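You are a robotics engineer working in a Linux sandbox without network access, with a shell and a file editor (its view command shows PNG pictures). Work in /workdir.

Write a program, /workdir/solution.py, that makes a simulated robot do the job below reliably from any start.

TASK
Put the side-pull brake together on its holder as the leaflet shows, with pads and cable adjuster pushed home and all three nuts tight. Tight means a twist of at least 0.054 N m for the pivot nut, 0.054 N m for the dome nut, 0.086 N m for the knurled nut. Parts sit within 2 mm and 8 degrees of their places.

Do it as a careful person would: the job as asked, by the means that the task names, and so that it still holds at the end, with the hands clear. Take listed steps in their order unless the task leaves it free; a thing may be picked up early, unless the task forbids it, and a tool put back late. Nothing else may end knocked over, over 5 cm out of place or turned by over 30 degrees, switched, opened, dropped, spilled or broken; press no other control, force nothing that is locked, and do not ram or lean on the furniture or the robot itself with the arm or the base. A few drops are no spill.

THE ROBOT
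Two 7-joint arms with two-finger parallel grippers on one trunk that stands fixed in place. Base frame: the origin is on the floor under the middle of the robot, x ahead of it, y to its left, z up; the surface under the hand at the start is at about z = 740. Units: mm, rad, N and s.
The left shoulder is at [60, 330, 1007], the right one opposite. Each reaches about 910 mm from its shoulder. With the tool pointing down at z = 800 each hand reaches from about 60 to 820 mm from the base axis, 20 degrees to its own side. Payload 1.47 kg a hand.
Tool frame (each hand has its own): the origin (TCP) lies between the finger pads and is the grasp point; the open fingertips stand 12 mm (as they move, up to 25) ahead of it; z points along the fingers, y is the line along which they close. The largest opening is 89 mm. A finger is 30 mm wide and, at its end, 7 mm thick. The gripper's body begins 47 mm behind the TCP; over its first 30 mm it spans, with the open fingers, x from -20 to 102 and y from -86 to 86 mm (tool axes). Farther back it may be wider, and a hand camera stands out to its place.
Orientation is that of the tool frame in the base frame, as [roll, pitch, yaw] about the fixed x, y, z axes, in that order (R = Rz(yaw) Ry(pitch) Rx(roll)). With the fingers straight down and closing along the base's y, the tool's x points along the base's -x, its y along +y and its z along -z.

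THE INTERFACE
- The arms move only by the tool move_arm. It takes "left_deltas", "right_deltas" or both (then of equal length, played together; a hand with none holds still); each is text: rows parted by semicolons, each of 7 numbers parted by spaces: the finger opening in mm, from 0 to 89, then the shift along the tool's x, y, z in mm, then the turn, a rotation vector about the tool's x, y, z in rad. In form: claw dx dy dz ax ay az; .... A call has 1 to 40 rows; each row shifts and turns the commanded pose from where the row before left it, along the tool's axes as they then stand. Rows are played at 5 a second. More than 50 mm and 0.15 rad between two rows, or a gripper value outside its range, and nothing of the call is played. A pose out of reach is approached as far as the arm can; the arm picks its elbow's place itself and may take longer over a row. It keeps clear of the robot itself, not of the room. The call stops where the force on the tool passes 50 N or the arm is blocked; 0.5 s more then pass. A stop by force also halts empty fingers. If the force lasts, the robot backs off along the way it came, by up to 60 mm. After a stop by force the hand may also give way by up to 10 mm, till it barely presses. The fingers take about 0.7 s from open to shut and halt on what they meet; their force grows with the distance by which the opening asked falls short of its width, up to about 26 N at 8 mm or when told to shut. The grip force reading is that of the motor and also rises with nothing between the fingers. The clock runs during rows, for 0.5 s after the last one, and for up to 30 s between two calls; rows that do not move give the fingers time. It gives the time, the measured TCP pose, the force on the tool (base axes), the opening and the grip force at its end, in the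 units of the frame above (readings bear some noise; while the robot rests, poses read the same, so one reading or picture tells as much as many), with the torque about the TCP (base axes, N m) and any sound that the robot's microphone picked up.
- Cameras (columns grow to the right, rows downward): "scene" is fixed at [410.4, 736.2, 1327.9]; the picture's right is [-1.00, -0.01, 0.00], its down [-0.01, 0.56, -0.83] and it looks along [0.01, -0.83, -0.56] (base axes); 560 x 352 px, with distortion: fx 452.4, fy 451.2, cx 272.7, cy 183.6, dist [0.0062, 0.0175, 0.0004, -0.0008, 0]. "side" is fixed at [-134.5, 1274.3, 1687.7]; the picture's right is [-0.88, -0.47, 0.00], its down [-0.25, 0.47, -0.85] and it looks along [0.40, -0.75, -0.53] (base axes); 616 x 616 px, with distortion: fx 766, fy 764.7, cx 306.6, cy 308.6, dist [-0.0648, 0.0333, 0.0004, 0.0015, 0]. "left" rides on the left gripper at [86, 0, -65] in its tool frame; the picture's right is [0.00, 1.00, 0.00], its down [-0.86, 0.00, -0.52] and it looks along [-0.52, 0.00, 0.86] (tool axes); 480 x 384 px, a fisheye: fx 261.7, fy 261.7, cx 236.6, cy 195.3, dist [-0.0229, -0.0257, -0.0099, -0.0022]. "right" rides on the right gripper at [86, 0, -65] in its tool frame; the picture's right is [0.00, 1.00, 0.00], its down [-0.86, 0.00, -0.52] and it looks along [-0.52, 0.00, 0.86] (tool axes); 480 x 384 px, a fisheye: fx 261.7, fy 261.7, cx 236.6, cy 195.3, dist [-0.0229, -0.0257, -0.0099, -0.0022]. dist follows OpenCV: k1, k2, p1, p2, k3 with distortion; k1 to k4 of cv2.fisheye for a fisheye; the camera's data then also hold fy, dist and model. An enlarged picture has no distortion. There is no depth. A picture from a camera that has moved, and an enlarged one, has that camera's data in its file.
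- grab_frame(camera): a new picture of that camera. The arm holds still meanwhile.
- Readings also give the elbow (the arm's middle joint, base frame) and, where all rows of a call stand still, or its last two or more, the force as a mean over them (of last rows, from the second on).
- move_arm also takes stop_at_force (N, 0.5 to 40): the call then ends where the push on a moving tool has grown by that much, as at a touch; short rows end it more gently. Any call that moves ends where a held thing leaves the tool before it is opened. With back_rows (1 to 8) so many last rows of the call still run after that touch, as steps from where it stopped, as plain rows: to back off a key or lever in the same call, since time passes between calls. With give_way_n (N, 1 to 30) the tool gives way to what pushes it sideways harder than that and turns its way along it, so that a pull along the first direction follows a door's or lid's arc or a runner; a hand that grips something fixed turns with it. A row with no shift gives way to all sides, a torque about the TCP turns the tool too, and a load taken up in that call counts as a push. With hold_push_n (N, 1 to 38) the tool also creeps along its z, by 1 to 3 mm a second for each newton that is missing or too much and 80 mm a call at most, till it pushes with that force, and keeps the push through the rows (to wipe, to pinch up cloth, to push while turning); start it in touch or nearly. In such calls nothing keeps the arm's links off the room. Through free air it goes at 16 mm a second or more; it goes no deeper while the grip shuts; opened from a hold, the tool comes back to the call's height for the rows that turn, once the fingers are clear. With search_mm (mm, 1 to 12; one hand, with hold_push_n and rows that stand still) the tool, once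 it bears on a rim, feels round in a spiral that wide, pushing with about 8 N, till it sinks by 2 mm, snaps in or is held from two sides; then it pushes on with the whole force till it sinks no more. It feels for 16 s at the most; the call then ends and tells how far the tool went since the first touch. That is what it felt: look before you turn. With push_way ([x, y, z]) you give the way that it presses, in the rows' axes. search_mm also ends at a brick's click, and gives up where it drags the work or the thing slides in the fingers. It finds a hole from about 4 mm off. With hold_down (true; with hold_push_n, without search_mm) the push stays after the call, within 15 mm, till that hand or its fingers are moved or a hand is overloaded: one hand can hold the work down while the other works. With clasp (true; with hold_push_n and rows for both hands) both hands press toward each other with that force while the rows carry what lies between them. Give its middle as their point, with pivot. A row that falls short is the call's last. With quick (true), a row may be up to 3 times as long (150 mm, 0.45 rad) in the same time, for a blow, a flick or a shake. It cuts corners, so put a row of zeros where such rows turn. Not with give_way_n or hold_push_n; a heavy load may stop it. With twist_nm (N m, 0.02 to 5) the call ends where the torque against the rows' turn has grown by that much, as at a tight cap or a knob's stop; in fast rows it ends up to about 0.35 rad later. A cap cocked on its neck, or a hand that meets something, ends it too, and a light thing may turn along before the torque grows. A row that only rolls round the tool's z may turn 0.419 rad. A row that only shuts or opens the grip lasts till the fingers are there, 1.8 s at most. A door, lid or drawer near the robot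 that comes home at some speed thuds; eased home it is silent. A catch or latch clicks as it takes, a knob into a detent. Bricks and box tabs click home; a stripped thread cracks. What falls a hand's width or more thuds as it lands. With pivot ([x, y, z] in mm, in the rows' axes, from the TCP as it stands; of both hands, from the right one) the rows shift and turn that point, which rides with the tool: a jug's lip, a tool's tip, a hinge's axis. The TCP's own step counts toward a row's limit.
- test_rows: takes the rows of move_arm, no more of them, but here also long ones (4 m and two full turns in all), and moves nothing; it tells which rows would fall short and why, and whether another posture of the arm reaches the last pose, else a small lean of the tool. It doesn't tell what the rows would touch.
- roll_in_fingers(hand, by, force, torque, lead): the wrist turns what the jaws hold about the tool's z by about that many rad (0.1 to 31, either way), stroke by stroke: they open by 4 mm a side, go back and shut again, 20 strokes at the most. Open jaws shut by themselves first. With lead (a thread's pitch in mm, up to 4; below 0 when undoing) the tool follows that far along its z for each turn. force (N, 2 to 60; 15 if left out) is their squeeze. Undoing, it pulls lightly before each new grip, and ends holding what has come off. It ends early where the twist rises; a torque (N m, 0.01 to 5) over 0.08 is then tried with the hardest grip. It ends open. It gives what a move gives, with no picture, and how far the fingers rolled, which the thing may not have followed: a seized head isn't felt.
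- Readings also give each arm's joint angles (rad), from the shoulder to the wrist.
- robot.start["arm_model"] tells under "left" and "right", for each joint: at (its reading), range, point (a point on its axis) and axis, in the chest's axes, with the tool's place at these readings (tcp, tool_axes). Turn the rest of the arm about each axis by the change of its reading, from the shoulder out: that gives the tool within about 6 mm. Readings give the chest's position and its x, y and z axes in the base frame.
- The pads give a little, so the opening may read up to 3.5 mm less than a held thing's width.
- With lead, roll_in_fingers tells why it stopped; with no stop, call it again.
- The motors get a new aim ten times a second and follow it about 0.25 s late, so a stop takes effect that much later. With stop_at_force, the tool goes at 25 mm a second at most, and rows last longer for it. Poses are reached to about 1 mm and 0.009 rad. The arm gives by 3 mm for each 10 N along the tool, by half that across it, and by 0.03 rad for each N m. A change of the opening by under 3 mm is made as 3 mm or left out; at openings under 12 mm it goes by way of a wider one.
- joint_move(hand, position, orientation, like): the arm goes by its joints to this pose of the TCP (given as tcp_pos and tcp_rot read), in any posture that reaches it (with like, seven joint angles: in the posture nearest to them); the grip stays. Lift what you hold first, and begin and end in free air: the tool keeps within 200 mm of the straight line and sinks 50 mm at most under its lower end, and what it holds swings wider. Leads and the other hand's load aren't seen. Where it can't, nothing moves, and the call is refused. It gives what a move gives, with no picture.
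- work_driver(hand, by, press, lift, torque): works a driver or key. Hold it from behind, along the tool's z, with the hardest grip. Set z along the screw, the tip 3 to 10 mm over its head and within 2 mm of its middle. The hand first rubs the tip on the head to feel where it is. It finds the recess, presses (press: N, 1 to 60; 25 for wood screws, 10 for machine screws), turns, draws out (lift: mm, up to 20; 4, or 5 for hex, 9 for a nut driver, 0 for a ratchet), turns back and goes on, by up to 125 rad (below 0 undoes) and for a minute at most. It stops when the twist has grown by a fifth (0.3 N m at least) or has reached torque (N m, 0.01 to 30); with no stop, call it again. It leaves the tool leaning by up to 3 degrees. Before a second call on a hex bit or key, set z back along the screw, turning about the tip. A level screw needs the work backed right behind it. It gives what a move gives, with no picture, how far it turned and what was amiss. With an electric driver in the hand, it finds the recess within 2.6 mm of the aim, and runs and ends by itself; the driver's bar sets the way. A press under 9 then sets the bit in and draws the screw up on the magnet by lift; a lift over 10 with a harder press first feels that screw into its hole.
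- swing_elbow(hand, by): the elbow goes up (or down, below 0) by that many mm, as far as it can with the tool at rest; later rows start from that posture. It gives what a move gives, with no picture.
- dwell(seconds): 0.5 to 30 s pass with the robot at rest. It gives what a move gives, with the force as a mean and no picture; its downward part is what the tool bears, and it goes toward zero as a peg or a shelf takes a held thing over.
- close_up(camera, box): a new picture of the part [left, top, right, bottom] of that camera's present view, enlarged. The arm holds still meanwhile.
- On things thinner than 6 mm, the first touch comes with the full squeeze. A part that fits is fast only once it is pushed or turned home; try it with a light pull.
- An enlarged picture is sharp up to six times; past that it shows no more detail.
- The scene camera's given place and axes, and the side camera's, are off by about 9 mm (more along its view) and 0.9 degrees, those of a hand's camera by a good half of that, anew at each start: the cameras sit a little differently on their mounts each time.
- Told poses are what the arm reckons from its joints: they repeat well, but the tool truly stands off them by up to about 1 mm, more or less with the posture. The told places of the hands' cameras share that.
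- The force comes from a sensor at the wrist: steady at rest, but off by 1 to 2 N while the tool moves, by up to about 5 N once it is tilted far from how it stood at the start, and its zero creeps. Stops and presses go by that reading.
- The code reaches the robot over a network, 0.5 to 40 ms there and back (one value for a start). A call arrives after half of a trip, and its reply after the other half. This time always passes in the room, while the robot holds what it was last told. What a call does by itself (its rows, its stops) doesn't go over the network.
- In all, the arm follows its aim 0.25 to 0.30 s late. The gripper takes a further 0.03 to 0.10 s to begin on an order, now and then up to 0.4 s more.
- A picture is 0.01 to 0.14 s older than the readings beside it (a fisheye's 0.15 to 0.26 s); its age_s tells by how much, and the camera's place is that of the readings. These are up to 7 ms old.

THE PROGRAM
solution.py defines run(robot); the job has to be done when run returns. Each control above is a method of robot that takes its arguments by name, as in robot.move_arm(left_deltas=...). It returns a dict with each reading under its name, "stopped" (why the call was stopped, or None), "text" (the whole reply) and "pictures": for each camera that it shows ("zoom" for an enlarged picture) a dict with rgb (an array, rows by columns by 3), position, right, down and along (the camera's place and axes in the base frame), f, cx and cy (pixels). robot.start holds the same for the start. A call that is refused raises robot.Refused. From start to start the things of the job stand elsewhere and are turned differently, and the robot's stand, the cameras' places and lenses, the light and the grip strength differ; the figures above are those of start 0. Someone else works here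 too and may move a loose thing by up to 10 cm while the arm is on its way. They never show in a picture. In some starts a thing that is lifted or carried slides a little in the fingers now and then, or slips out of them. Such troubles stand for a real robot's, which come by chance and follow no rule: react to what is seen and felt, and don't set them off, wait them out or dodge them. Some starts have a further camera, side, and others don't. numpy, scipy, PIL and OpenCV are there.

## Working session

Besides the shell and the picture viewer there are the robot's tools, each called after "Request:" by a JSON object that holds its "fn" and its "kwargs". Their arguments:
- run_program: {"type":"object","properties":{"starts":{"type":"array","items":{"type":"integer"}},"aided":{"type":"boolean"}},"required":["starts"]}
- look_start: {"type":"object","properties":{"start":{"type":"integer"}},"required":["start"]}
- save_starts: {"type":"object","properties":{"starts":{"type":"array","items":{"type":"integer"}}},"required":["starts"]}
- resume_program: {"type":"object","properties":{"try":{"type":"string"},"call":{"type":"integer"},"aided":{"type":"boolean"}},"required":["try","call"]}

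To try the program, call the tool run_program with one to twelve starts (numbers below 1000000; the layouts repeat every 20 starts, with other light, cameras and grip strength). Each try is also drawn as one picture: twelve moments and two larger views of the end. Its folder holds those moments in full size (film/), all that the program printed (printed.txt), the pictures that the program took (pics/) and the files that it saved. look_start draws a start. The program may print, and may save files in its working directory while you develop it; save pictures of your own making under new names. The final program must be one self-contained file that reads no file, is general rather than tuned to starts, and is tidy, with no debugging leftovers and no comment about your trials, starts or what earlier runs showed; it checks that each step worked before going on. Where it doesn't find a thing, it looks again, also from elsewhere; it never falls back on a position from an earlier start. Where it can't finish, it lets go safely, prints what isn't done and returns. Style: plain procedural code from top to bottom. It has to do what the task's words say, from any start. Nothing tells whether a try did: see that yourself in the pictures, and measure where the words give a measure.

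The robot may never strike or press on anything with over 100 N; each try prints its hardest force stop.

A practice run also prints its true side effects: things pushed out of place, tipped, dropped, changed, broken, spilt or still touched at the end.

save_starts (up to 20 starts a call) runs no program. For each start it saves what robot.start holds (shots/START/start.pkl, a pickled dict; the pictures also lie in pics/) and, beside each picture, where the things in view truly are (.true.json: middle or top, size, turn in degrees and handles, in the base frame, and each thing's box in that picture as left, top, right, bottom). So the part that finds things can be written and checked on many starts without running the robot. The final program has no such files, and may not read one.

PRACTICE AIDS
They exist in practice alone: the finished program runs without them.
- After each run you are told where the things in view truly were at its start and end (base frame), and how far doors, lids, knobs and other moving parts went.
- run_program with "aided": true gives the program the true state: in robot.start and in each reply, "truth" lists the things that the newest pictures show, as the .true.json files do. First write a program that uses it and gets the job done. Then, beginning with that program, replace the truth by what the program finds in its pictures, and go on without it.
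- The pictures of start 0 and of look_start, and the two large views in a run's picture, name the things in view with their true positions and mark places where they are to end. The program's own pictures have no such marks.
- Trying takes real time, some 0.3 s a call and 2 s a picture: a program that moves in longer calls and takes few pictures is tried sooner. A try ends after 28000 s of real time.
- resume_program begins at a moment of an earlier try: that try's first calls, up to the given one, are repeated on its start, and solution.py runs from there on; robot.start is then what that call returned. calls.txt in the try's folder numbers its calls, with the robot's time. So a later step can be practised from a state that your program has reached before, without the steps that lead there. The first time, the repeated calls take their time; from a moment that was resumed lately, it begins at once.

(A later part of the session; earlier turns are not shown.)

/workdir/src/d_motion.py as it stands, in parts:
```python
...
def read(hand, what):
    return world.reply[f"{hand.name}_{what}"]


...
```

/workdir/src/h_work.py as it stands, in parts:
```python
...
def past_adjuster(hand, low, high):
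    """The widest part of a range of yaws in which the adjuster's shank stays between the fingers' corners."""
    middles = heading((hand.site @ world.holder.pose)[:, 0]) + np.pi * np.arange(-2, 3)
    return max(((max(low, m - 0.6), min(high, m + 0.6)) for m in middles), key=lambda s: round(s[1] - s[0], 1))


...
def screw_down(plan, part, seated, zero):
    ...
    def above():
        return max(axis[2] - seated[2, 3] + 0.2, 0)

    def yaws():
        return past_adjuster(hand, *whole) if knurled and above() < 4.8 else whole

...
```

```bash
cd /workdir && cat src/a_geom.py && cat src/d_motion.py
```

```text
from contextlib import suppress
from functools import lru_cache
from itertools import count, product
from types import SimpleNamespace

import numpy as np
import cv2
from scipy.interpolate import CubicSpline
from scipy.spatial.transform import Rotation

X, Y, Z = np.eye(3)


# ---------------------------------------------------------------- frames

def unit(v):
    v = np.asarray(v, float)
    return v / np.maximum(np.linalg.norm(v, axis=-1, keepdims=True), 1e-12)


def frame(p=(0, 0, 0), R=None):
    T = np.eye(4)
    T[:3, 3] = p
    if R is not None:
        T[:3, :3] = R
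    return T


def shift(x=0.0, y=0.0, z=0.0):
    return frame((x, y, z))


def turn(axis, angle=1.0):
    return frame(R=cv2.Rodrigues(np.asarray(axis, float) * angle)[0])


def nudge(v):
    """The frame of a shift v[:3] and a rotation vector v[3:]."""
    return frame(v[:3], cv2.Rodrigues(np.array(v[3:6], float))[0])


def inv(T):
    return frame(-T[:3, :3].T @ T[:3, 3], T[:3, :3].T)


def apply(T, points):
    return np.asarray(points, float) @ T[:3, :3].T + T[:3, 3]


def rotvec(T):
    return Rotation.from_matrix(T[:3, :3]).as_rotvec()


def wrap(angle):
    return (angle + np.pi) % (2 * np.pi) - np.pi


def heading(v):
    return np.arctan2(v[1], v[0])


def tilt(T):
    return np.arccos(np.clip(T[2, 2], -1, 1))


def swing(a, b):
    """The shortest rotation that takes direction a to direction b."""
    a, b = unit(a), unit(b)
    axis = np.cross(a, b)
    if np.linalg.norm(axis) < 1e-9:
        axis = np.cross(a, X if abs(a[0]) < 0.9 else Y)
    return turn(unit(axis), np.arccos(np.clip(a @ b, -1, 1)))


# ---------------------------------------------------------------- shapes
# A shape is a list of lofts; a loft is an array of rings (rings x corners x 3) with convex bands between them.

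def lathe(profile, T=np.eye(4), n=24, phase=0.0):
    """A body of revolution about the z axis of T from (radius, height) pairs; n = 6 gives a hexagon."""
    a = phase + np.arange(n) * 2 * np.pi / n
    grow = 1.0 if n < 12 else 2 / (1 + np.cos(np.pi / n))
    return apply(T, [np.c_[grow * r * np.cos(a), grow * r * np.sin(a), np.full(n, z)] for r, z in profile])


def post(x, y, r, z0, z1, n=24):
    return lathe([(r, z0), (r, z1)], shift(x, y), n)


def prism(outline, z0, z1, T=np.eye(4)):
    return apply(T, [np.c_[outline, np.full(len(outline), z)] for z in (z0, z1)])


def box(x0, x1, y0, y1, z0, z1):
    return prism([(x0, y0), (x1, y0), (x1, y1), (x0, y1)], z0, z1)


def tube(knots, bands=10, n=12):
    """A bent bar of oval section through knots (x, y, z, half width, half height)."""
    spline = CubicSpline(np.linspace(0, 1, len(knots)), np.array(knots, float))
    s = np.linspace(0, 1, bands + 1)
    k, along = spline(s), unit(spline(s, 1)[:, :3])
    side = unit(np.cross(Z, along))
    up = np.cross(along, side)
    a = np.arange(n)[None, :, None] * 2 * np.pi / n
    return k[:, None, :3] + (side * k[:, 3:4])[:, None] * np.cos(a) + (up * k[:, 4:5])[:, None] * np.sin(a)


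def placed(T, shape):
    return [apply(T, loft) for loft in shape]


def mesh(shape, holes=()):
    """Edges (ends and the normals of both faces) and convex blocks of a shape; holes are rims (frame, radius)."""
    edges, blocks = [], []
    for rings in shape:
        nxt = np.roll(rings, -1, 1)
        middle = rings.mean(1, keepdims=True)
        flat = unit(np.cross(rings - middle, nxt - middle).sum(1, keepdims=True))
        way = np.sign(((middle[-1] - middle[0]) * flat.mean(0)).sum())
        flat = way * flat
        side = way * unit(np.cross(nxt[1:] - rings[:-1], rings[1:] - nxt[:-1]))
        ones = np.ones((1, rings.shape[1], 1))
        below, above = np.concatenate([-flat[:1] * ones, side]), np.concatenate([side, flat[-1:] * ones])
        edges.append(np.stack([rings[:-1], rings[1:], np.roll(side, 1, 1), side], 2).reshape(-1, 4, 3))
        edges.append(np.stack([rings, nxt, below, above], 2).reshape(-1, 4, 3))
        for k in range(len(side)):
            normals = np.concatenate([side[k], -flat[k], flat[k + 1]])
            reach = (normals @ rings[k:k + 2].reshape(-1, 3).T).max(1)
            blocks.append(np.c_[normals, reach][np.arange(26) % len(normals)])
    for T, radius in holes:
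        rim = lathe([(radius, 0)], T)[0]
        up = np.tile(T[:3, 2], (len(rim), 1))
        edges.append(np.stack([rim, np.roll(rim, -1, 0), up, np.zeros_like(up)], 1))
    return {"shape": shape, "edges": np.concatenate(edges), "blocks": np.array(blocks, np.float32)}


def hidden(points, eye, blocks, slack=0.15):
    """Which points are behind one of the convex blocks, as seen from eye."""
    if len(points) == 0:
        return np.zeros(0, bool)
    normals = blocks[..., :3]
    room = (blocks[..., 3] - slack - normals @ eye.astype(np.float32))[..., None]
    rate = normals @ (points - eye).T.astype(np.float32)
    t = room / np.where(np.abs(rate) < 1e-6, np.float32(1e-6), rate)
    enter = np.where(rate < 0, t, 0).max(1)
    leave = np.where(rate >= 0, t, 1).min(1)
    return (enter < np.minimum(leave, 1)).any(0)


# ---------------------------------------------------------------- moving

class Trouble(Exception):
    """A step did not go as planned; it is looked at again and retried."""


world = SimpleNamespace(robot=None, reply=None, hands=[], holder=None, leaflet=None, parts=[], busy=None)
HOVER = 32.0
STIFFNESS = np.array([6.7, 6.7, 2.5])  # N/mm, with the tool pointing down
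SCATTER = np.array([1, 1, 1, 0.009, 0.009, 0.009])
SHORT = "the arm fell short"


def note(*words):
    print(*words)


def new_hand(name):
    side = 1 if name == "left" else -1
    hand = SimpleNamespace(name=name, side=side, lens=np.eye(4), mount=LENS, bias=np.eye(4), site=None,
                           opening=89.0, cargo=None, held=None, source=None, board=None,
                           fisheye=world.reply["pictures"][name])
    hand.aim = tool(hand)
    return hand


def read(hand, what):
    return world.reply[f"{hand.name}_{what}"]


def told_tool(hand):
    return frame(read(hand, "tcp_pos"), Rotation.from_euler("xyz", read(hand, "tcp_rot")).as_matrix())


def tool(hand):
    """Where the tool is, in the same reckoning as the hand's camera."""
    T = told_tool(hand)
    return frame(T[:3, 3] + hand.bias[:3, 3], hand.bias[:3, :3] @ T[:3, :3])


def width(hand):
    return read(hand, "gripper_width")


def force(hand):
    return np.array(read(hand, "ft_force"))


def stance(position, yaw, way=-Z):
    """A tool frame: turned by yaw from the pose with the camera toward the robot, then leaned to point along way."""
    return shift(*position) @ swing(-Z, way) @ turn(Z, yaw) @ DOWN


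def yaw_of(hand, T):
    """The yaw of a tool frame, counted within the range that this hand's wrist can go through."""
    yaw = heading(-(swing(T[:3, 2], -Z) @ T)[:3, 0])
    return hand.side * (2.5 + wrap(hand.side * yaw - 2.5))


def apart(A, B):
    """How far two tool frames are from each other, turns counted at the wrist."""
    return np.linalg.norm((A - B)[:3, 3]) + 130 * np.linalg.norm(rotvec(inv(A) @ B))


def line(hand, start, goal, step, swivel):
    """Frames from start to goal, at most step mm and swivel rad apart."""
    yaws = yaw_of(hand, start), yaw_of(hand, goal)
    lean = np.arccos(np.clip(start[:3, 2] @ goal[:3, 2], -1, 1))
    least = max(np.linalg.norm((goal - start)[:3, 3]) / step, (abs(yaws[1] - yaws[0]) + lean) / swivel)
    for n in count(int(np.ceil(least - 1e-4))):
        frames = [stance(start[:3, 3] + s * (goal - start)[:3, 3], yaws[0] + s * (yaws[1] - yaws[0]),
                         start[:3, 2] + s * (goal - start)[:3, 2]) for s in np.arange(1, n + 1) / n]
        if all(np.linalg.norm(rotvec(inv(a) @ b)) < swivel + 0.004 for a, b in zip([start] + frames, frames)):
            return frames


def as_rows(hand, frames, openings):
    """The rows that lead through frames, and the commanded pose after each."""
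    rows, aims, aim = [], [], hand.aim
    for T, opening in zip(frames, openings):
        step = inv(aim) @ T
        row = np.r_[step[:3, 3].round(1), rotvec(step).round(3)]
        aim = aim @ nudge(row)
        rows.append(" ".join(f"{v:.3f}" for v in (opening, *row)))
        aims.append(aim)
    return rows, aims


def path(hand, goals, step, swivel):
    frames = [hand.aim]
    for goal in goals:
        frames += line(hand, frames[-1], goal, step, swivel)
    return frames[1:]


def reachable(hand, goals):
    frames = path(hand, goals, 400, 0.8) or [hand.aim]
    rows, _ = as_rows(hand, frames, [hand.opening] * len(frames))
    try:
        reply = world.robot.test_rows(**{f"{hand.name}_deltas": ";".join(rows)})
    except world.robot.Refused:
        return False
    return "every row is in reach" in reply["text"]


def play(hand, frames, openings=None, **options):
    """Plays frames; returns why the arm stopped early, or None."""
    openings = openings or [hand.opening] * len(frames)
    for first in range(0, len(frames), 40):
        rows, aims = as_rows(hand, frames[first:first + 40], openings[first:first + 40])
        start = hand.aim
        try:
            world.reply = world.robot.move_arm(**{f"{hand.name}_deltas": ";".join(rows)}, **options)
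        except world.robot.Refused as refusal:
            raise Trouble(f"a move was refused: {refusal}")
        stopped, now = world.reply["stopped"], tool(hand)
        hand.aim = aims[-1]
        miss, load = now[:3, 3] - hand.aim[:3, 3], np.linalg.norm(force(hand))
        if stopped and "stop_at_force" in options and np.abs(rotvec(inv(start) @ hand.aim)).max() < 0.02:
            way = unit(hand.aim[:3, 3] - start[:3, 3])
            hand.aim = shift(*way * (miss @ way)) @ hand.aim
        elif stopped:
            hand.aim = now
        elif apart(now, hand.aim) > 9 + load:
            hand.aim = now
            return SHORT
        elif load < 2.5 and len(set(rows)) > 1:
            # The reckoning of the commanded pose follows the readings: little within their scatter, fully beyond it.
            error = np.r_[(inv(hand.aim) @ now)[:3, 3], rotvec(inv(hand.aim) @ now)]
            hand.aim = hand.aim @ nudge(error - 0.7 * np.clip(error, -SCATTER, SCATTER))
        if stopped:
            return stopped
    return None


def move(hand, *goals, step=40.0):
    """Goes through goals in free air and comes to rest; an arm that falls short on the way goes on from there."""
    for _ in range(5):
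        frames = path(hand, goals, step, 0.14)
        if (stopped := play(hand, frames + frames[-1:] * 2)) != SHORT:
            break
        goals = frames[np.argmin([apart(hand.aim, T) for T in frames]) + 2:] or frames[-1:]
    if stopped:
        raise Trouble(stopped)


def set_fingers(hand, opening):
    hand.opening = float(np.clip(opening, 0, 89))
    play(hand, [hand.aim] * 2)


def raised(T, dz):
    return shift(z=dz) @ T


def clear_of_leaflet(hand, T):
    points = apply(inv(hand.site) @ T, OPEN_HAND)
    return (points[:, 2] > leaflet_at(points, 12)).all()


def route(hand, start, goal):
    """Goals that lead from start up, over everything on the table and down to goal."""
    for level in hand.site[2, 3] + np.array([140, 220, 300]):
        ends = [raised(T, max(level - T[2, 3], 0)) for T in (start, goal)]
        if all(clear_of_leaflet(hand, T) for T in line(hand, *ends, 40, 0.3)):
            break
    return ends + [goal]


def arrives(hand, *goals):
    """Moves through goals; returns False where the arm falls short."""
    try:
        move(hand, *goals)
    except Trouble as trouble:
        if str(trouble) != SHORT:
            raise
        return False
    return True


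def by_joints(hand, positions, like):
    """Takes an arm by its joints, in a given posture, to the first of some positions to which there is a way."""
    for x, y, z in positions if hand.aim[2, 3] > 870 else ():
        angles = Rotation.from_matrix(stance((x, y, z), hand.side)[:3, :3]).as_euler("xyz")
        with suppress(world.robot.Refused):
            world.reply = world.robot.joint_move(hand=hand.name, position=[x, hand.side * y, z],
                                                 orientation=angles.tolist(), like=like)
            hand.aim = tool(hand)
            note("unwound", hand.name, (x, y, z), read(hand, "joint angles"), snd())
            return
    raise Trouble(f"the {hand.name} arm cannot change its posture")


def unwind(hand):
    """Parks an arm in the posture that leaves its shoulder and its wrist free to turn."""
    by_joints(hand, ((330, 470, 1000), (400, 600, 1100), (200, 640, 1000), (450, 250, 1100)),
              [0.1, -0.6, -0.5, 2.4, -0.3, 1.35, -2.2])


def park(hand):
    """Takes a hand up and off to its own side."""
    over = raised(hand.aim, max(940 - hand.aim[2, 3], 0))
    if not arrives(hand, over, stance((330, hand.side * 470, 1000), hand.side)):
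        unwind(hand)


def start_afresh(hand):
    """Brings an arm back over the board in its best posture."""
    note("WOUND", hand.name, read(hand, "joint angles"), hand.aim[:3, 3].round())
    park(hand)
    unwind(hand)
    by_joints(hand, [(480, 100, 1000)], [0.6, 0.1, -0.2, 2.0, 0, 1.2, -1.8])


def wound_up(hand):
    return abs(read(hand, "joint angles")[0]) > 2.5


def travel(hand, goal, opening=None):
    """Goes over everything to goal; an arm that falls short or winds up its shoulder on the way comes once more."""
    for again in (False, True):
        goals = route(hand, hand.aim, goal)
        if opening not in (None, hand.opening) and arrives(hand, goals[0]):
            hand.opening = opening
        if opening in (None, hand.opening) and arrives(hand, *goals) and (again or not wound_up(hand)):
            return
        if not again:
            start_afresh(hand)
    raise Trouble(SHORT)


def take_turn(hand):
    """Gives the room over the board to one hand, with its wrist bent the usual way."""
    if world.busy not in (None, hand):
        park(world.busy)
    world.busy = hand
    if wound_up(hand) or read(hand, "joint angles")[5] < 0:
        start_afresh(hand)
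```

```bash
cd /workdir && cp -r src src_bak_1505 && python3 - <<'E'
import re
p='src/h_work.py'; s=open(p).read()
s=s.replace("(max(low, m - 0.6), min(high, m + 0.6))","(max(low, m - 0.48), min(high, m + 0.48))")
s=s.replace("above() < 4.8","above() < 5.4")
open(p,'w').write(s)
E
cat exp.py; cat devhooks.py | head -80; cat final.py
```

```text
LIMIT[:]=[2600,10000]
VAR=[4.8,0.6]
def gap_now(hand,tag):
    adj=world.parts[11]; arm=adj.carrier
    view=look(hand,apply(hand.site,apply(adj.pose,(-6,0,0))),34)
    def sights(q):
        A=shift(*q[:3])@arm.pose; C=site_in(hand,view)
        B=A@shift(q[3])@adj.seat@nudge([0,q[4],q[5],0,q[6],q[7]])
        f=own_fingers(hand,view)
        return [(view,arm.model,C@A,f+[(adj.model,C@B)]),(view,adj.model,C@B,f+[(arm.model,C@A)])]
    try:
        q,qu=max((fit(sights,[0,0,0,o,0,0,0,0],[1.5,1.5,0.5,1.5,0.3,0.3,0.04,0.03],(14,10,7,5,3,3),4) for o in (0,2)),key=lambda t:t[1])
        note('GAP',tag,round(q[3],2),'arm',q[:3].round(1),'pitch',round(np.degrees(q[6]),1),'q',round(qu,2),'yaw',round(yaw_of(hand,hand.aim),2),'tipz',round((inv(hand.site)@tool(hand))[2,3]-tip(width(hand)),1),view['n'])
    except Exception as e: note('GAP',tag,'failed',repr(e))
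_cg=check_grip
def check_grip(plan,part):
    _cg(plan,part)
    if part.kind=='knurled' and plan.hand.held is None and plan.hand.cargo is part: gap_now(plan.hand,'stroke')
_ap2=add_part
def add_part(part):
    _ap2(part)
    if part.kind=='adjuster' and not world.parts[12].fitted:
        gap_now(world.busy,'fitted')
        for _ in range(2):
            world.reply=world.robot.dwell(seconds=30); gap_now(world.busy,'idle')
_as=assemble
def assemble():
    if _os.urandom(1)[0]%2: VAR[:]=[5.4,0.48]
    note('VARIANT',VAR); _as()


# ======== development hooks
import pickle as _pk, glob, os as _os, time as _time, traceback as _tb
np.set_printoptions(precision=2,suppress=True,linewidth=250,legacy='1.25')
_LOG=open('log.txt','w'); _N=[0]; _T0=_time.time(); _META=open('views.pk','wb')
LIMIT=[1900,6000]
def note(*w): print('%.0f'%world.reply['clock'],*w,file=_LOG,flush=True)
def snd(): return [l for l in world.reply['text'].split('\n') if not l.startswith(('left','right','clock','chest'))] or ''
_picture=picture
def picture(hand,window):
    if world.reply['clock']>LIMIT[0] or _time.time()-_T0>LIMIT[1]: raise SystemError('watchdog')
    v=_picture(hand,window)
    k={a:b for a,b in v.items() if a!='rgb'}
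    k.update(mount=hand.mount,hand=hand.name,board=hand.board,site=hand.site,clock=world.reply['clock'],held=hand.held,holder=world.holder.pose,poses=[(p.pose,p.fitted) for p in world.parts])
    k['n']=v['n']=_N[0]; _N[0]+=1
    _pk.dump(k,_META); _META.flush(); return v
def save_state(tag):
    M=[(p,p.model) for p in world.parts+[world.holder]]
    for p,_ in M: p.model=None
    _pk.dump(dict(hands=world.hands,parts=world.parts,busy=world.busy,holder=world.holder,leaflet=world.leaflet),open('state_%s_%.1f.pkl'%(tag,world.reply['clock']),'wb'))
    for p,m in M: p.model=m
    note('REAL',round(_time.time()-_T0),'cpu',round(_time.process_time()))
def load_state(robot,f):
    d=_pk.load(open(glob.glob(f)[0],'rb')); world.robot=robot; world.reply=robot.start
    world.hands,world.parts,world.busy,world.holder=d['hands'],d['parts'],d['busy'],d['holder']
    world.leaflet=d.get('leaflet')
    for p in world.parts+[world.holder]: p.model=MODELS[p.kind]
_add_part=add_part
def add_part(part):
    save_state('%02d'%world.parts.index(part) if False else '%02d'%[p is part for p in world.parts].index(True))
    return _add_part(part)
_move=move
def move(hand,*g,**k):
    _move(hand,*g,**k)
    if snd(): note('SOUND',snd())
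_run=run
def run(robot):
    try: _run(robot)
    except BaseException:
        note('EXC',_tb.format_exc()); raise
    finally: save_state('end')
_play=play
def play(hand,frames,openings=None,**o):
    a0=hand.aim; j0=read(hand,'joint angles'); e0=read(hand,'elbow') if hand.name+'_elbow' in world.reply else None
    r=_play(hand,frames,openings,**o)
    if r=='the arm fell short':
        note('SHORT',hand.name,'from',a0[:3,3].round(),round(yaw_of(hand,a0),2),'to',frames[-1][:3,3].round(),round(yaw_of(hand,frames[-1]),2),'at',tool(hand)[:3,3].round(),round(yaw_of(hand,tool(hand)),2),'lean',round(lean_of(tool(hand))),len(frames),'j0',j0,e0,'j',read(hand,'joint angles'),read(hand,'elbow'),snd())
    return r
"""Builds the clean solution.py from src/."""
import ast,glob,re,sys,builtins
s=''.join(open(f).read() for f in sorted(glob.glob('/workdir/src/[a-y]_*.py')))
def sub(a,b,n=1):
    global s
    assert s.count(a)==n,(a,s.count(a)); s=s.replace(a,b)
sub('def note(*words):\n    print(*words)\n\n\n','')
sub('def aim_off(part):\n    return np.eye(4)\n\n\n','')
sub('aim_off(part) @ ','')
sub('''        except Trouble as trouble:
            note("TROUBLE", trouble)
            for _ in range(3):
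                try:
                    get_clear()
                    if step is add_part:
                        look_over(world.busy)
                    break
                except Trouble as again:
                    note("TROUBLE while getting clear", again)
            if not left:
                raise
''','''        except Trouble as trouble:
            print(f"Trouble: {trouble}.")
            for _ in range(3):
                with suppress(Trouble):
                    get_clear()
                    if step is add_part:
                        look_over(world.busy)
                    break
            if not left:
                raise
''')
sub('    note("DONE", part.name)\n','    print(f"The {part.name} is fitted.")\n')
s=re.sub(r'(?m)^ *note\(.*\)\n','',s)
sub('touched = approach(','approach(')
sub(", which of them are on the silhouette, and (edge index, share of its length).",") and which of them are on the silhouette."[1:])
sub(", rim[index[k]][keep], (index[k][keep], share[keep])",", rim[index[k]][keep]")
sub("covers, spacing)[:4]","covers, spacing)")
s='''"""Puts a side-pull brake together on its holder.

The hand cameras find the holder and the parts by laying their outlines on the edges in the pictures. Each part, in
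the leaflet's order, is gripped, measured in the fingers, guided onto its seat by sight and touch, pushed home or
screwed tight, and looked at again. A step that goes wrong raises Trouble and is tried anew from a fresh look.
"""

'''+s
for w in ('note(','snd(','["n"]','aim_off'): assert w not in s,w
t=ast.parse(s)
# unused names
used={n.id for n in ast.walk(t) if isinstance(n,ast.Name) and isinstance(n.ctx,ast.Load)}
top=set()
for n in t.body:
    if isinstance(n,(ast.FunctionDef,ast.ClassDef)): top.add(n.name)
    elif isinstance(n,(ast.Import,ast.ImportFrom)): top|={(a.asname or a.name) for a in n.names}
    else: top|={m.id for m in ast.walk(n) if isinstance(m,ast.Name) and isinstance(m.ctx,ast.Store)}
print('unused top',top-used-{'run'})
for f in t.body:
    if isinstance(f,ast.FunctionDef):
        st={m.id for m in ast.walk(f) if isinstance(m,ast.Name) and isinstance(m.ctx,ast.Store)}|{a.arg for a in ast.walk(f) if isinstance(a,ast.arg)}|{h.name for h in ast.walk(f) if isinstance(h,ast.ExceptHandler) and h.name}|{g.name for g in ast.walk(f) if isinstance(g,ast.FunctionDef) and g is not f}
        ld={m.id for m in ast.walk(f) if isinstance(m,ast.Name) and isinstance(m.ctx,ast.Load)}
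        if st-ld-{'_'}: print('unused in',f.name,st-ld-{'_'})
        if ld-st-top-set(dir(builtins)): print('UNDEFINED in',f.name,ld-st-top-set(dir(builtins)))
for i,l in enumerate(s.split('\n')):
    if len(l)>120: print('long',i+1,len(l))
open(sys.argv[1] if len(sys.argv)>1 else '/workdir/solution.py','w').write(s)
print(len(s.split('\n')),'lines')
```

```bash
cd /workdir && grep -h "seat knurled\|seat pivot nut\|seat dome" runs/048_start*/printed.txt | head -80; ls runs | tail -30
```

```text
045_start318
046_start0
046_start301
046_start309
046_start315
046_start316
047_start404
047_start405
047_start406
047_start407
047_start408
047_start409
047_start410
047_start411
047_start412
047_start413
047_start414
047_start415
048_start416
048_start417
048_start418
048_start419
048_start420
048_start421
048_start422
048_start423
048_start427
048_start431
048_start432
048_start441
```

```bash
cd /workdir && for d in runs/048_start*; do echo "== $d"; grep -h " seat \(knurled\|pivot nut\|dome\)" $d/log.txt; done; ls runs/048_start427
```

```text
== runs/048_start416
671 seat pivot nut 0.55 [-0.16  0.07  0.5 ] [ 0.1 -0.1 58.9] 67
772 seat dome nut 0.69 [-0.03  0.08  0.64] [ 0.1  0.1 -0.4] 70
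1346 seat knurled nut 0.36 [ 0.27  0.1  -0.82] [0.1 0.1 0.3] 120
1353 seat knurled nut 0.76 [ 0.42 -0.43  0.21] [ 0.  -0.2 -0.5] 122
== runs/048_start417
582 seat pivot nut 0.51 [-0.41 -0.15  0.83] [0.1 0.3 0.3] 65
589 seat pivot nut 0.58 [-0.3   0.25  0.38] [ 0.  -0.1  0.3] 67
593 seat pivot nut 0.57 [ 0.02  0.42 -0.04] [ 0.  -0.1  0.2] 68
689 seat dome nut 0.68 [-0.14 -0.24  0.49] [0.1 0.2 0.2] 71
1280 seat knurled nut 0.84 [ 0.91  1.09 -0.8 ] [-0.2 -0.1  2.1] 128
== runs/048_start418
549 seat pivot nut 0.39 [-0.32  0.03  0.88] [ 0.1  0.3 -0.4] 64
556 seat pivot nut 0.53 [-0.02  0.49  0.55] [-0.1 -0.  -0.3] 66
560 seat pivot nut 0.57 [0.29 0.28 0.46] [ 0.1 -0.1 -0.2] 67
672 seat dome nut 0.71 [ 0.2  -0.25  0.98] [ 0.1 -0.  -0.4] 70
1278 seat knurled nut 0.73 [ 0.95 -0.26 -0.56] [ 0.1  0.2 -0.5] 134
== runs/048_start419
557 seat pivot nut 0.55 [ 0.07 -0.   -0.1 ] [ 0.3 -0.   0. ] 62
654 seat dome nut 0.74 [-0.5   0.73  1.29] [0.1 0.3 1.3] 65
1274 seat knurled nut 0.83 [ 0.73  0.06 -0.38] [0.  0.2 1.9] 129
== runs/048_start420
519 seat pivot nut 0.69 [-0.23 -0.36  6.83] [ 0.2 -0.  -2.5] 65
622 seat pivot nut 0.43 [ 0.1  -0.89 -0.14] [0.1 0.1 0.1] 67
629 seat pivot nut 0.56 [-0.37  0.46  0.7 ] [-0.  -0.1 59.3] 69
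633 seat pivot nut 0.6 [0.17 1.15 0.36] [-0.1 -0.1  0.1] 70
737 seat dome nut 0.72 [-0.01  0.08  0.38] [ 0.   0.1 -0. ] 73
1283 seat knurled nut 0.77 [ 0.91  0.76 -0.83] [-0.1 -0.2  3.1] 125
== runs/048_start421
548 seat pivot nut 0.5 [ 0.11 -0.3   0.36] [ 0.   0.1 -0. ] 63
556 seat pivot nut 0.53 [-0.12  0.54  0.78] [-0.  -0.1  0.1] 65
560 seat pivot nut 0.52 [0.43 0.94 0.72] [-0.  -0.1  0.3] 66
668 seat dome nut 0.71 [ 0.17 -0.23  0.7 ] [ 0.2 -0.1  0.7] 69
1210 seat knurled nut 0.82 [ 1.15  0.63 -1.1 ] [-0.1  0.3  0. ] 121
== runs/048_start422
576 seat pivot nut 0.54 [-0.16  0.05  0.07] [ 0.2  0.3 -0.5] 65
582 seat pivot nut 0.5 [0.23 0.78 0.7 ] [-0.  -0.1 -0.3] 67
587 seat pivot nut 0.57 [ 0.07  1.05 -0.02] [-0.  -0.1 -0.4] 68
711 seat dome nut 0.7 [-0.32  0.14  0.12] [ 0.  -0.  -0.5] 71
1242 seat knurled nut 0.76 [ 0.94  0.21 -1.89] [-0.1  0.1 -0.9] 123
== runs/048_start423
550 seat pivot nut 0.54 [ 0.05  0.28 -0.49] [-0.   0.1  0.1] 61
558 seat pivot nut 0.57 [-0.09 -0.15 -0.29] [0. 0. 0.] 63
562 seat pivot nut 0.51 [-0.65  0.43 -0.93] [-0.  -0.1 -0.4] 64
656 seat dome nut 0.68 [ 0.11 -0.16  0.04] [ 0.1  0.2 -0.1] 67
1226 seat knurled nut 0.73 [ 0.76  0.05 -0.68] [-0.1  0.   0.8] 122
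== runs/048_start427
612 seat pivot nut 0.58 [-0.35  0.01  0.31] [ 0.   0.  -0.2] 65
713 seat dome nut 0.65 [ 0.18 -0.15  0.46] [-0.   0.   0.1] 68
1483 seat knurled nut 0.54 [ 1.27  0.38 -0.82] [-0.1  0.   1.4] 138
1492 seat knurled nut 0.73 [0.06 0.18 1.63] [-0.   0.   0.5] 140
1706 seat knurled nut 0.84 [ 0.59  0.38 -0.23] [-0.1 -0.  -1.5] 160
== runs/048_start431
587 seat pivot nut 0.72 [-0.37 -0.1   7.16] [ 0.1 -0.1 -0.6] 70
742 seat pivot nut 0.61 [-0.46 -0.68  0.55] [-0.2 -0.  -0.3] 72
878 seat dome nut 0.71 [ 0.15 -0.05  0.43] [ 0.  -0.1 -0.6] 75
1502 seat knurled nut 0.85 [ 0.97  0.49 -0.96] [-0.1 -0.   0.7] 133
== runs/048_start432
604 seat pivot nut 0.55 [0.07 0.29 0.43] [ 0.  -0.2 -0.7] 66
708 seat dome nut 0.7 [ 0.09 -0.02  0.66] [ 0.2 -0.   0.2] 69
1292 seat knurled nut 0.29 [ 0.23  0.05 -0.77] [ 0.   0.  -0.6] 120
1299 seat knurled nut 0.74 [0.49 0.23 1.97] [ 0.2 -0.1 -1.4] 122
1450 seat knurled nut 0.78 [-0.15  0.03  0.27] [-0.1 -0.2  0.6] 133
== runs/048_start441
564 seat pivot nut 0.44 [-0.05 -0.06  0.35] [-0.1  0.4 -0. ] 61
570 seat pivot nut 0.55 [-0.    0.24  0.61] [-0.  -0.  -0.2] 63
574 seat pivot nut 0.6 [0.15 0.6  0.46] [-0.  -0.1 -0.2] 64
698 seat dome nut 0.65 [0.03 0.02 0.77] [ 0.  -0.1  0.5] 67
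1292 seat knurled nut 0.79 [ 1.23  0.1  -1.2 ] [ 0.1  0.2 -0.3] 132
calls.txt
film
film.png
log.txt
pics
printed.txt
solution.py
state_00_141.7.pkl
state_01_236.9.pkl
state_02_274.4.pkl
state_03_315.5.pkl
state_04_355.7.pkl
state_05_398.1.pkl
state_06_444.2.pkl
state_07_485.2.pkl
state_08_612.5.pkl
state_09_712.8.pkl
state_10_816.7.pkl
state_11_1710.3.pkl
state_11_873.4.pkl
state_12_992.2.pkl
state_13_1029.2.pkl
state_13_1493.6.pkl
state_end_1757.9.pkl
views.pk
```

```bash
cd /workdir && python3 final.py && diff solution.py solution_v047.py; (FINAL=1 timeout 280 python3 mock.py 1 0.0 | tail -4; FINAL=1 timeout 280 python3 mock.py 2 0.1 | tail -4); grep -n "#" solution.py | grep -v "# -----"
```

```text
unused top set()
2017 lines
1767c1767
<     return max(((max(low, m - 0.48), min(high, m + 0.48)) for m in middles), key=lambda s: round(s[1] - s[0], 1))
---
>     return max(((max(low, m - 0.6), min(high, m + 0.6)) for m in middles), key=lambda s: round(s[1] - s[0], 1))
1809c1809
<         return past_adjuster(hand, *whole) if knurled and above() < 5.4 else whole
---
>         return past_adjuster(hand, *whole) if knurled and above() < 4.8 else whole
The cable adjuster is fitted.
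The cable washer is fitted.
The knurled nut is fitted.
clock 983.1000000000565
Trouble: the cable adjuster cannot be gripped as it lies.
Trouble: the cable adjuster cannot be gripped as it lies.
Not finished: the cable adjuster cannot be gripped as it lies. Not fitted: cable adjuster, cable washer, knurled nut
clock 1291.300000000118
83:# A shape is a list of lofts; a loft is an array of rings (rings x corners x 3) with convex bands between them.
158:# A view is a dict: rgb, f, cx, cy and cam, the camera's frame (x right, y down, z along) in the base frame.
296:# Site frame: its origin is where the pivot bolt's axis meets the board's top, x points from the rim block to the
297:# bolt, z up. A part's frame has its origin under the middle of its hole and stands as the site frame does once
298:# the part is fitted. All in mm.
311:FREE_ENTRY = {"nut": 3.8, "dome": 0.7, "knurled": 3.4}  # how far a nut slips on before its thread takes
318:KEYED = ARMS + ("spring",)  # free to swing on the bolt, but right only one way round
516:STIFFNESS = np.array([6.7, 6.7, 2.5])  # N/mm, with the tool pointing down
631:            # The reckoning of the commanded pose follows the readings: little within their scatter, fully beyond it.
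861:    # The parameters: the camera's error (6), the site's (4), the fingers' (3) and that of each posture (3 each).
873:    # Turning about the upright leaves the camera's height on the hand open; only the fingers show it.
979:    # Each further view is from another posture of the arm, with a small error of its own.
1229:# Where a part may be gripped: the point between the pads, the heading of the fingers' flat side (degrees), the
1230:# part's width there, how far the fingertips reach past the point, and a cost.
1248:# Where a part may be gripped from any slant, to be moved or turned over: the point, the heading and the width.
1337:    # A hole that lies far beyond the fingers, and to one side, is hidden from the camera.
1603:    # Only the arms are held so far from their middle that they can swivel.
1896:        # Head and barrel are squeezed together, beside the shank, so that the loose holder takes no push.
```

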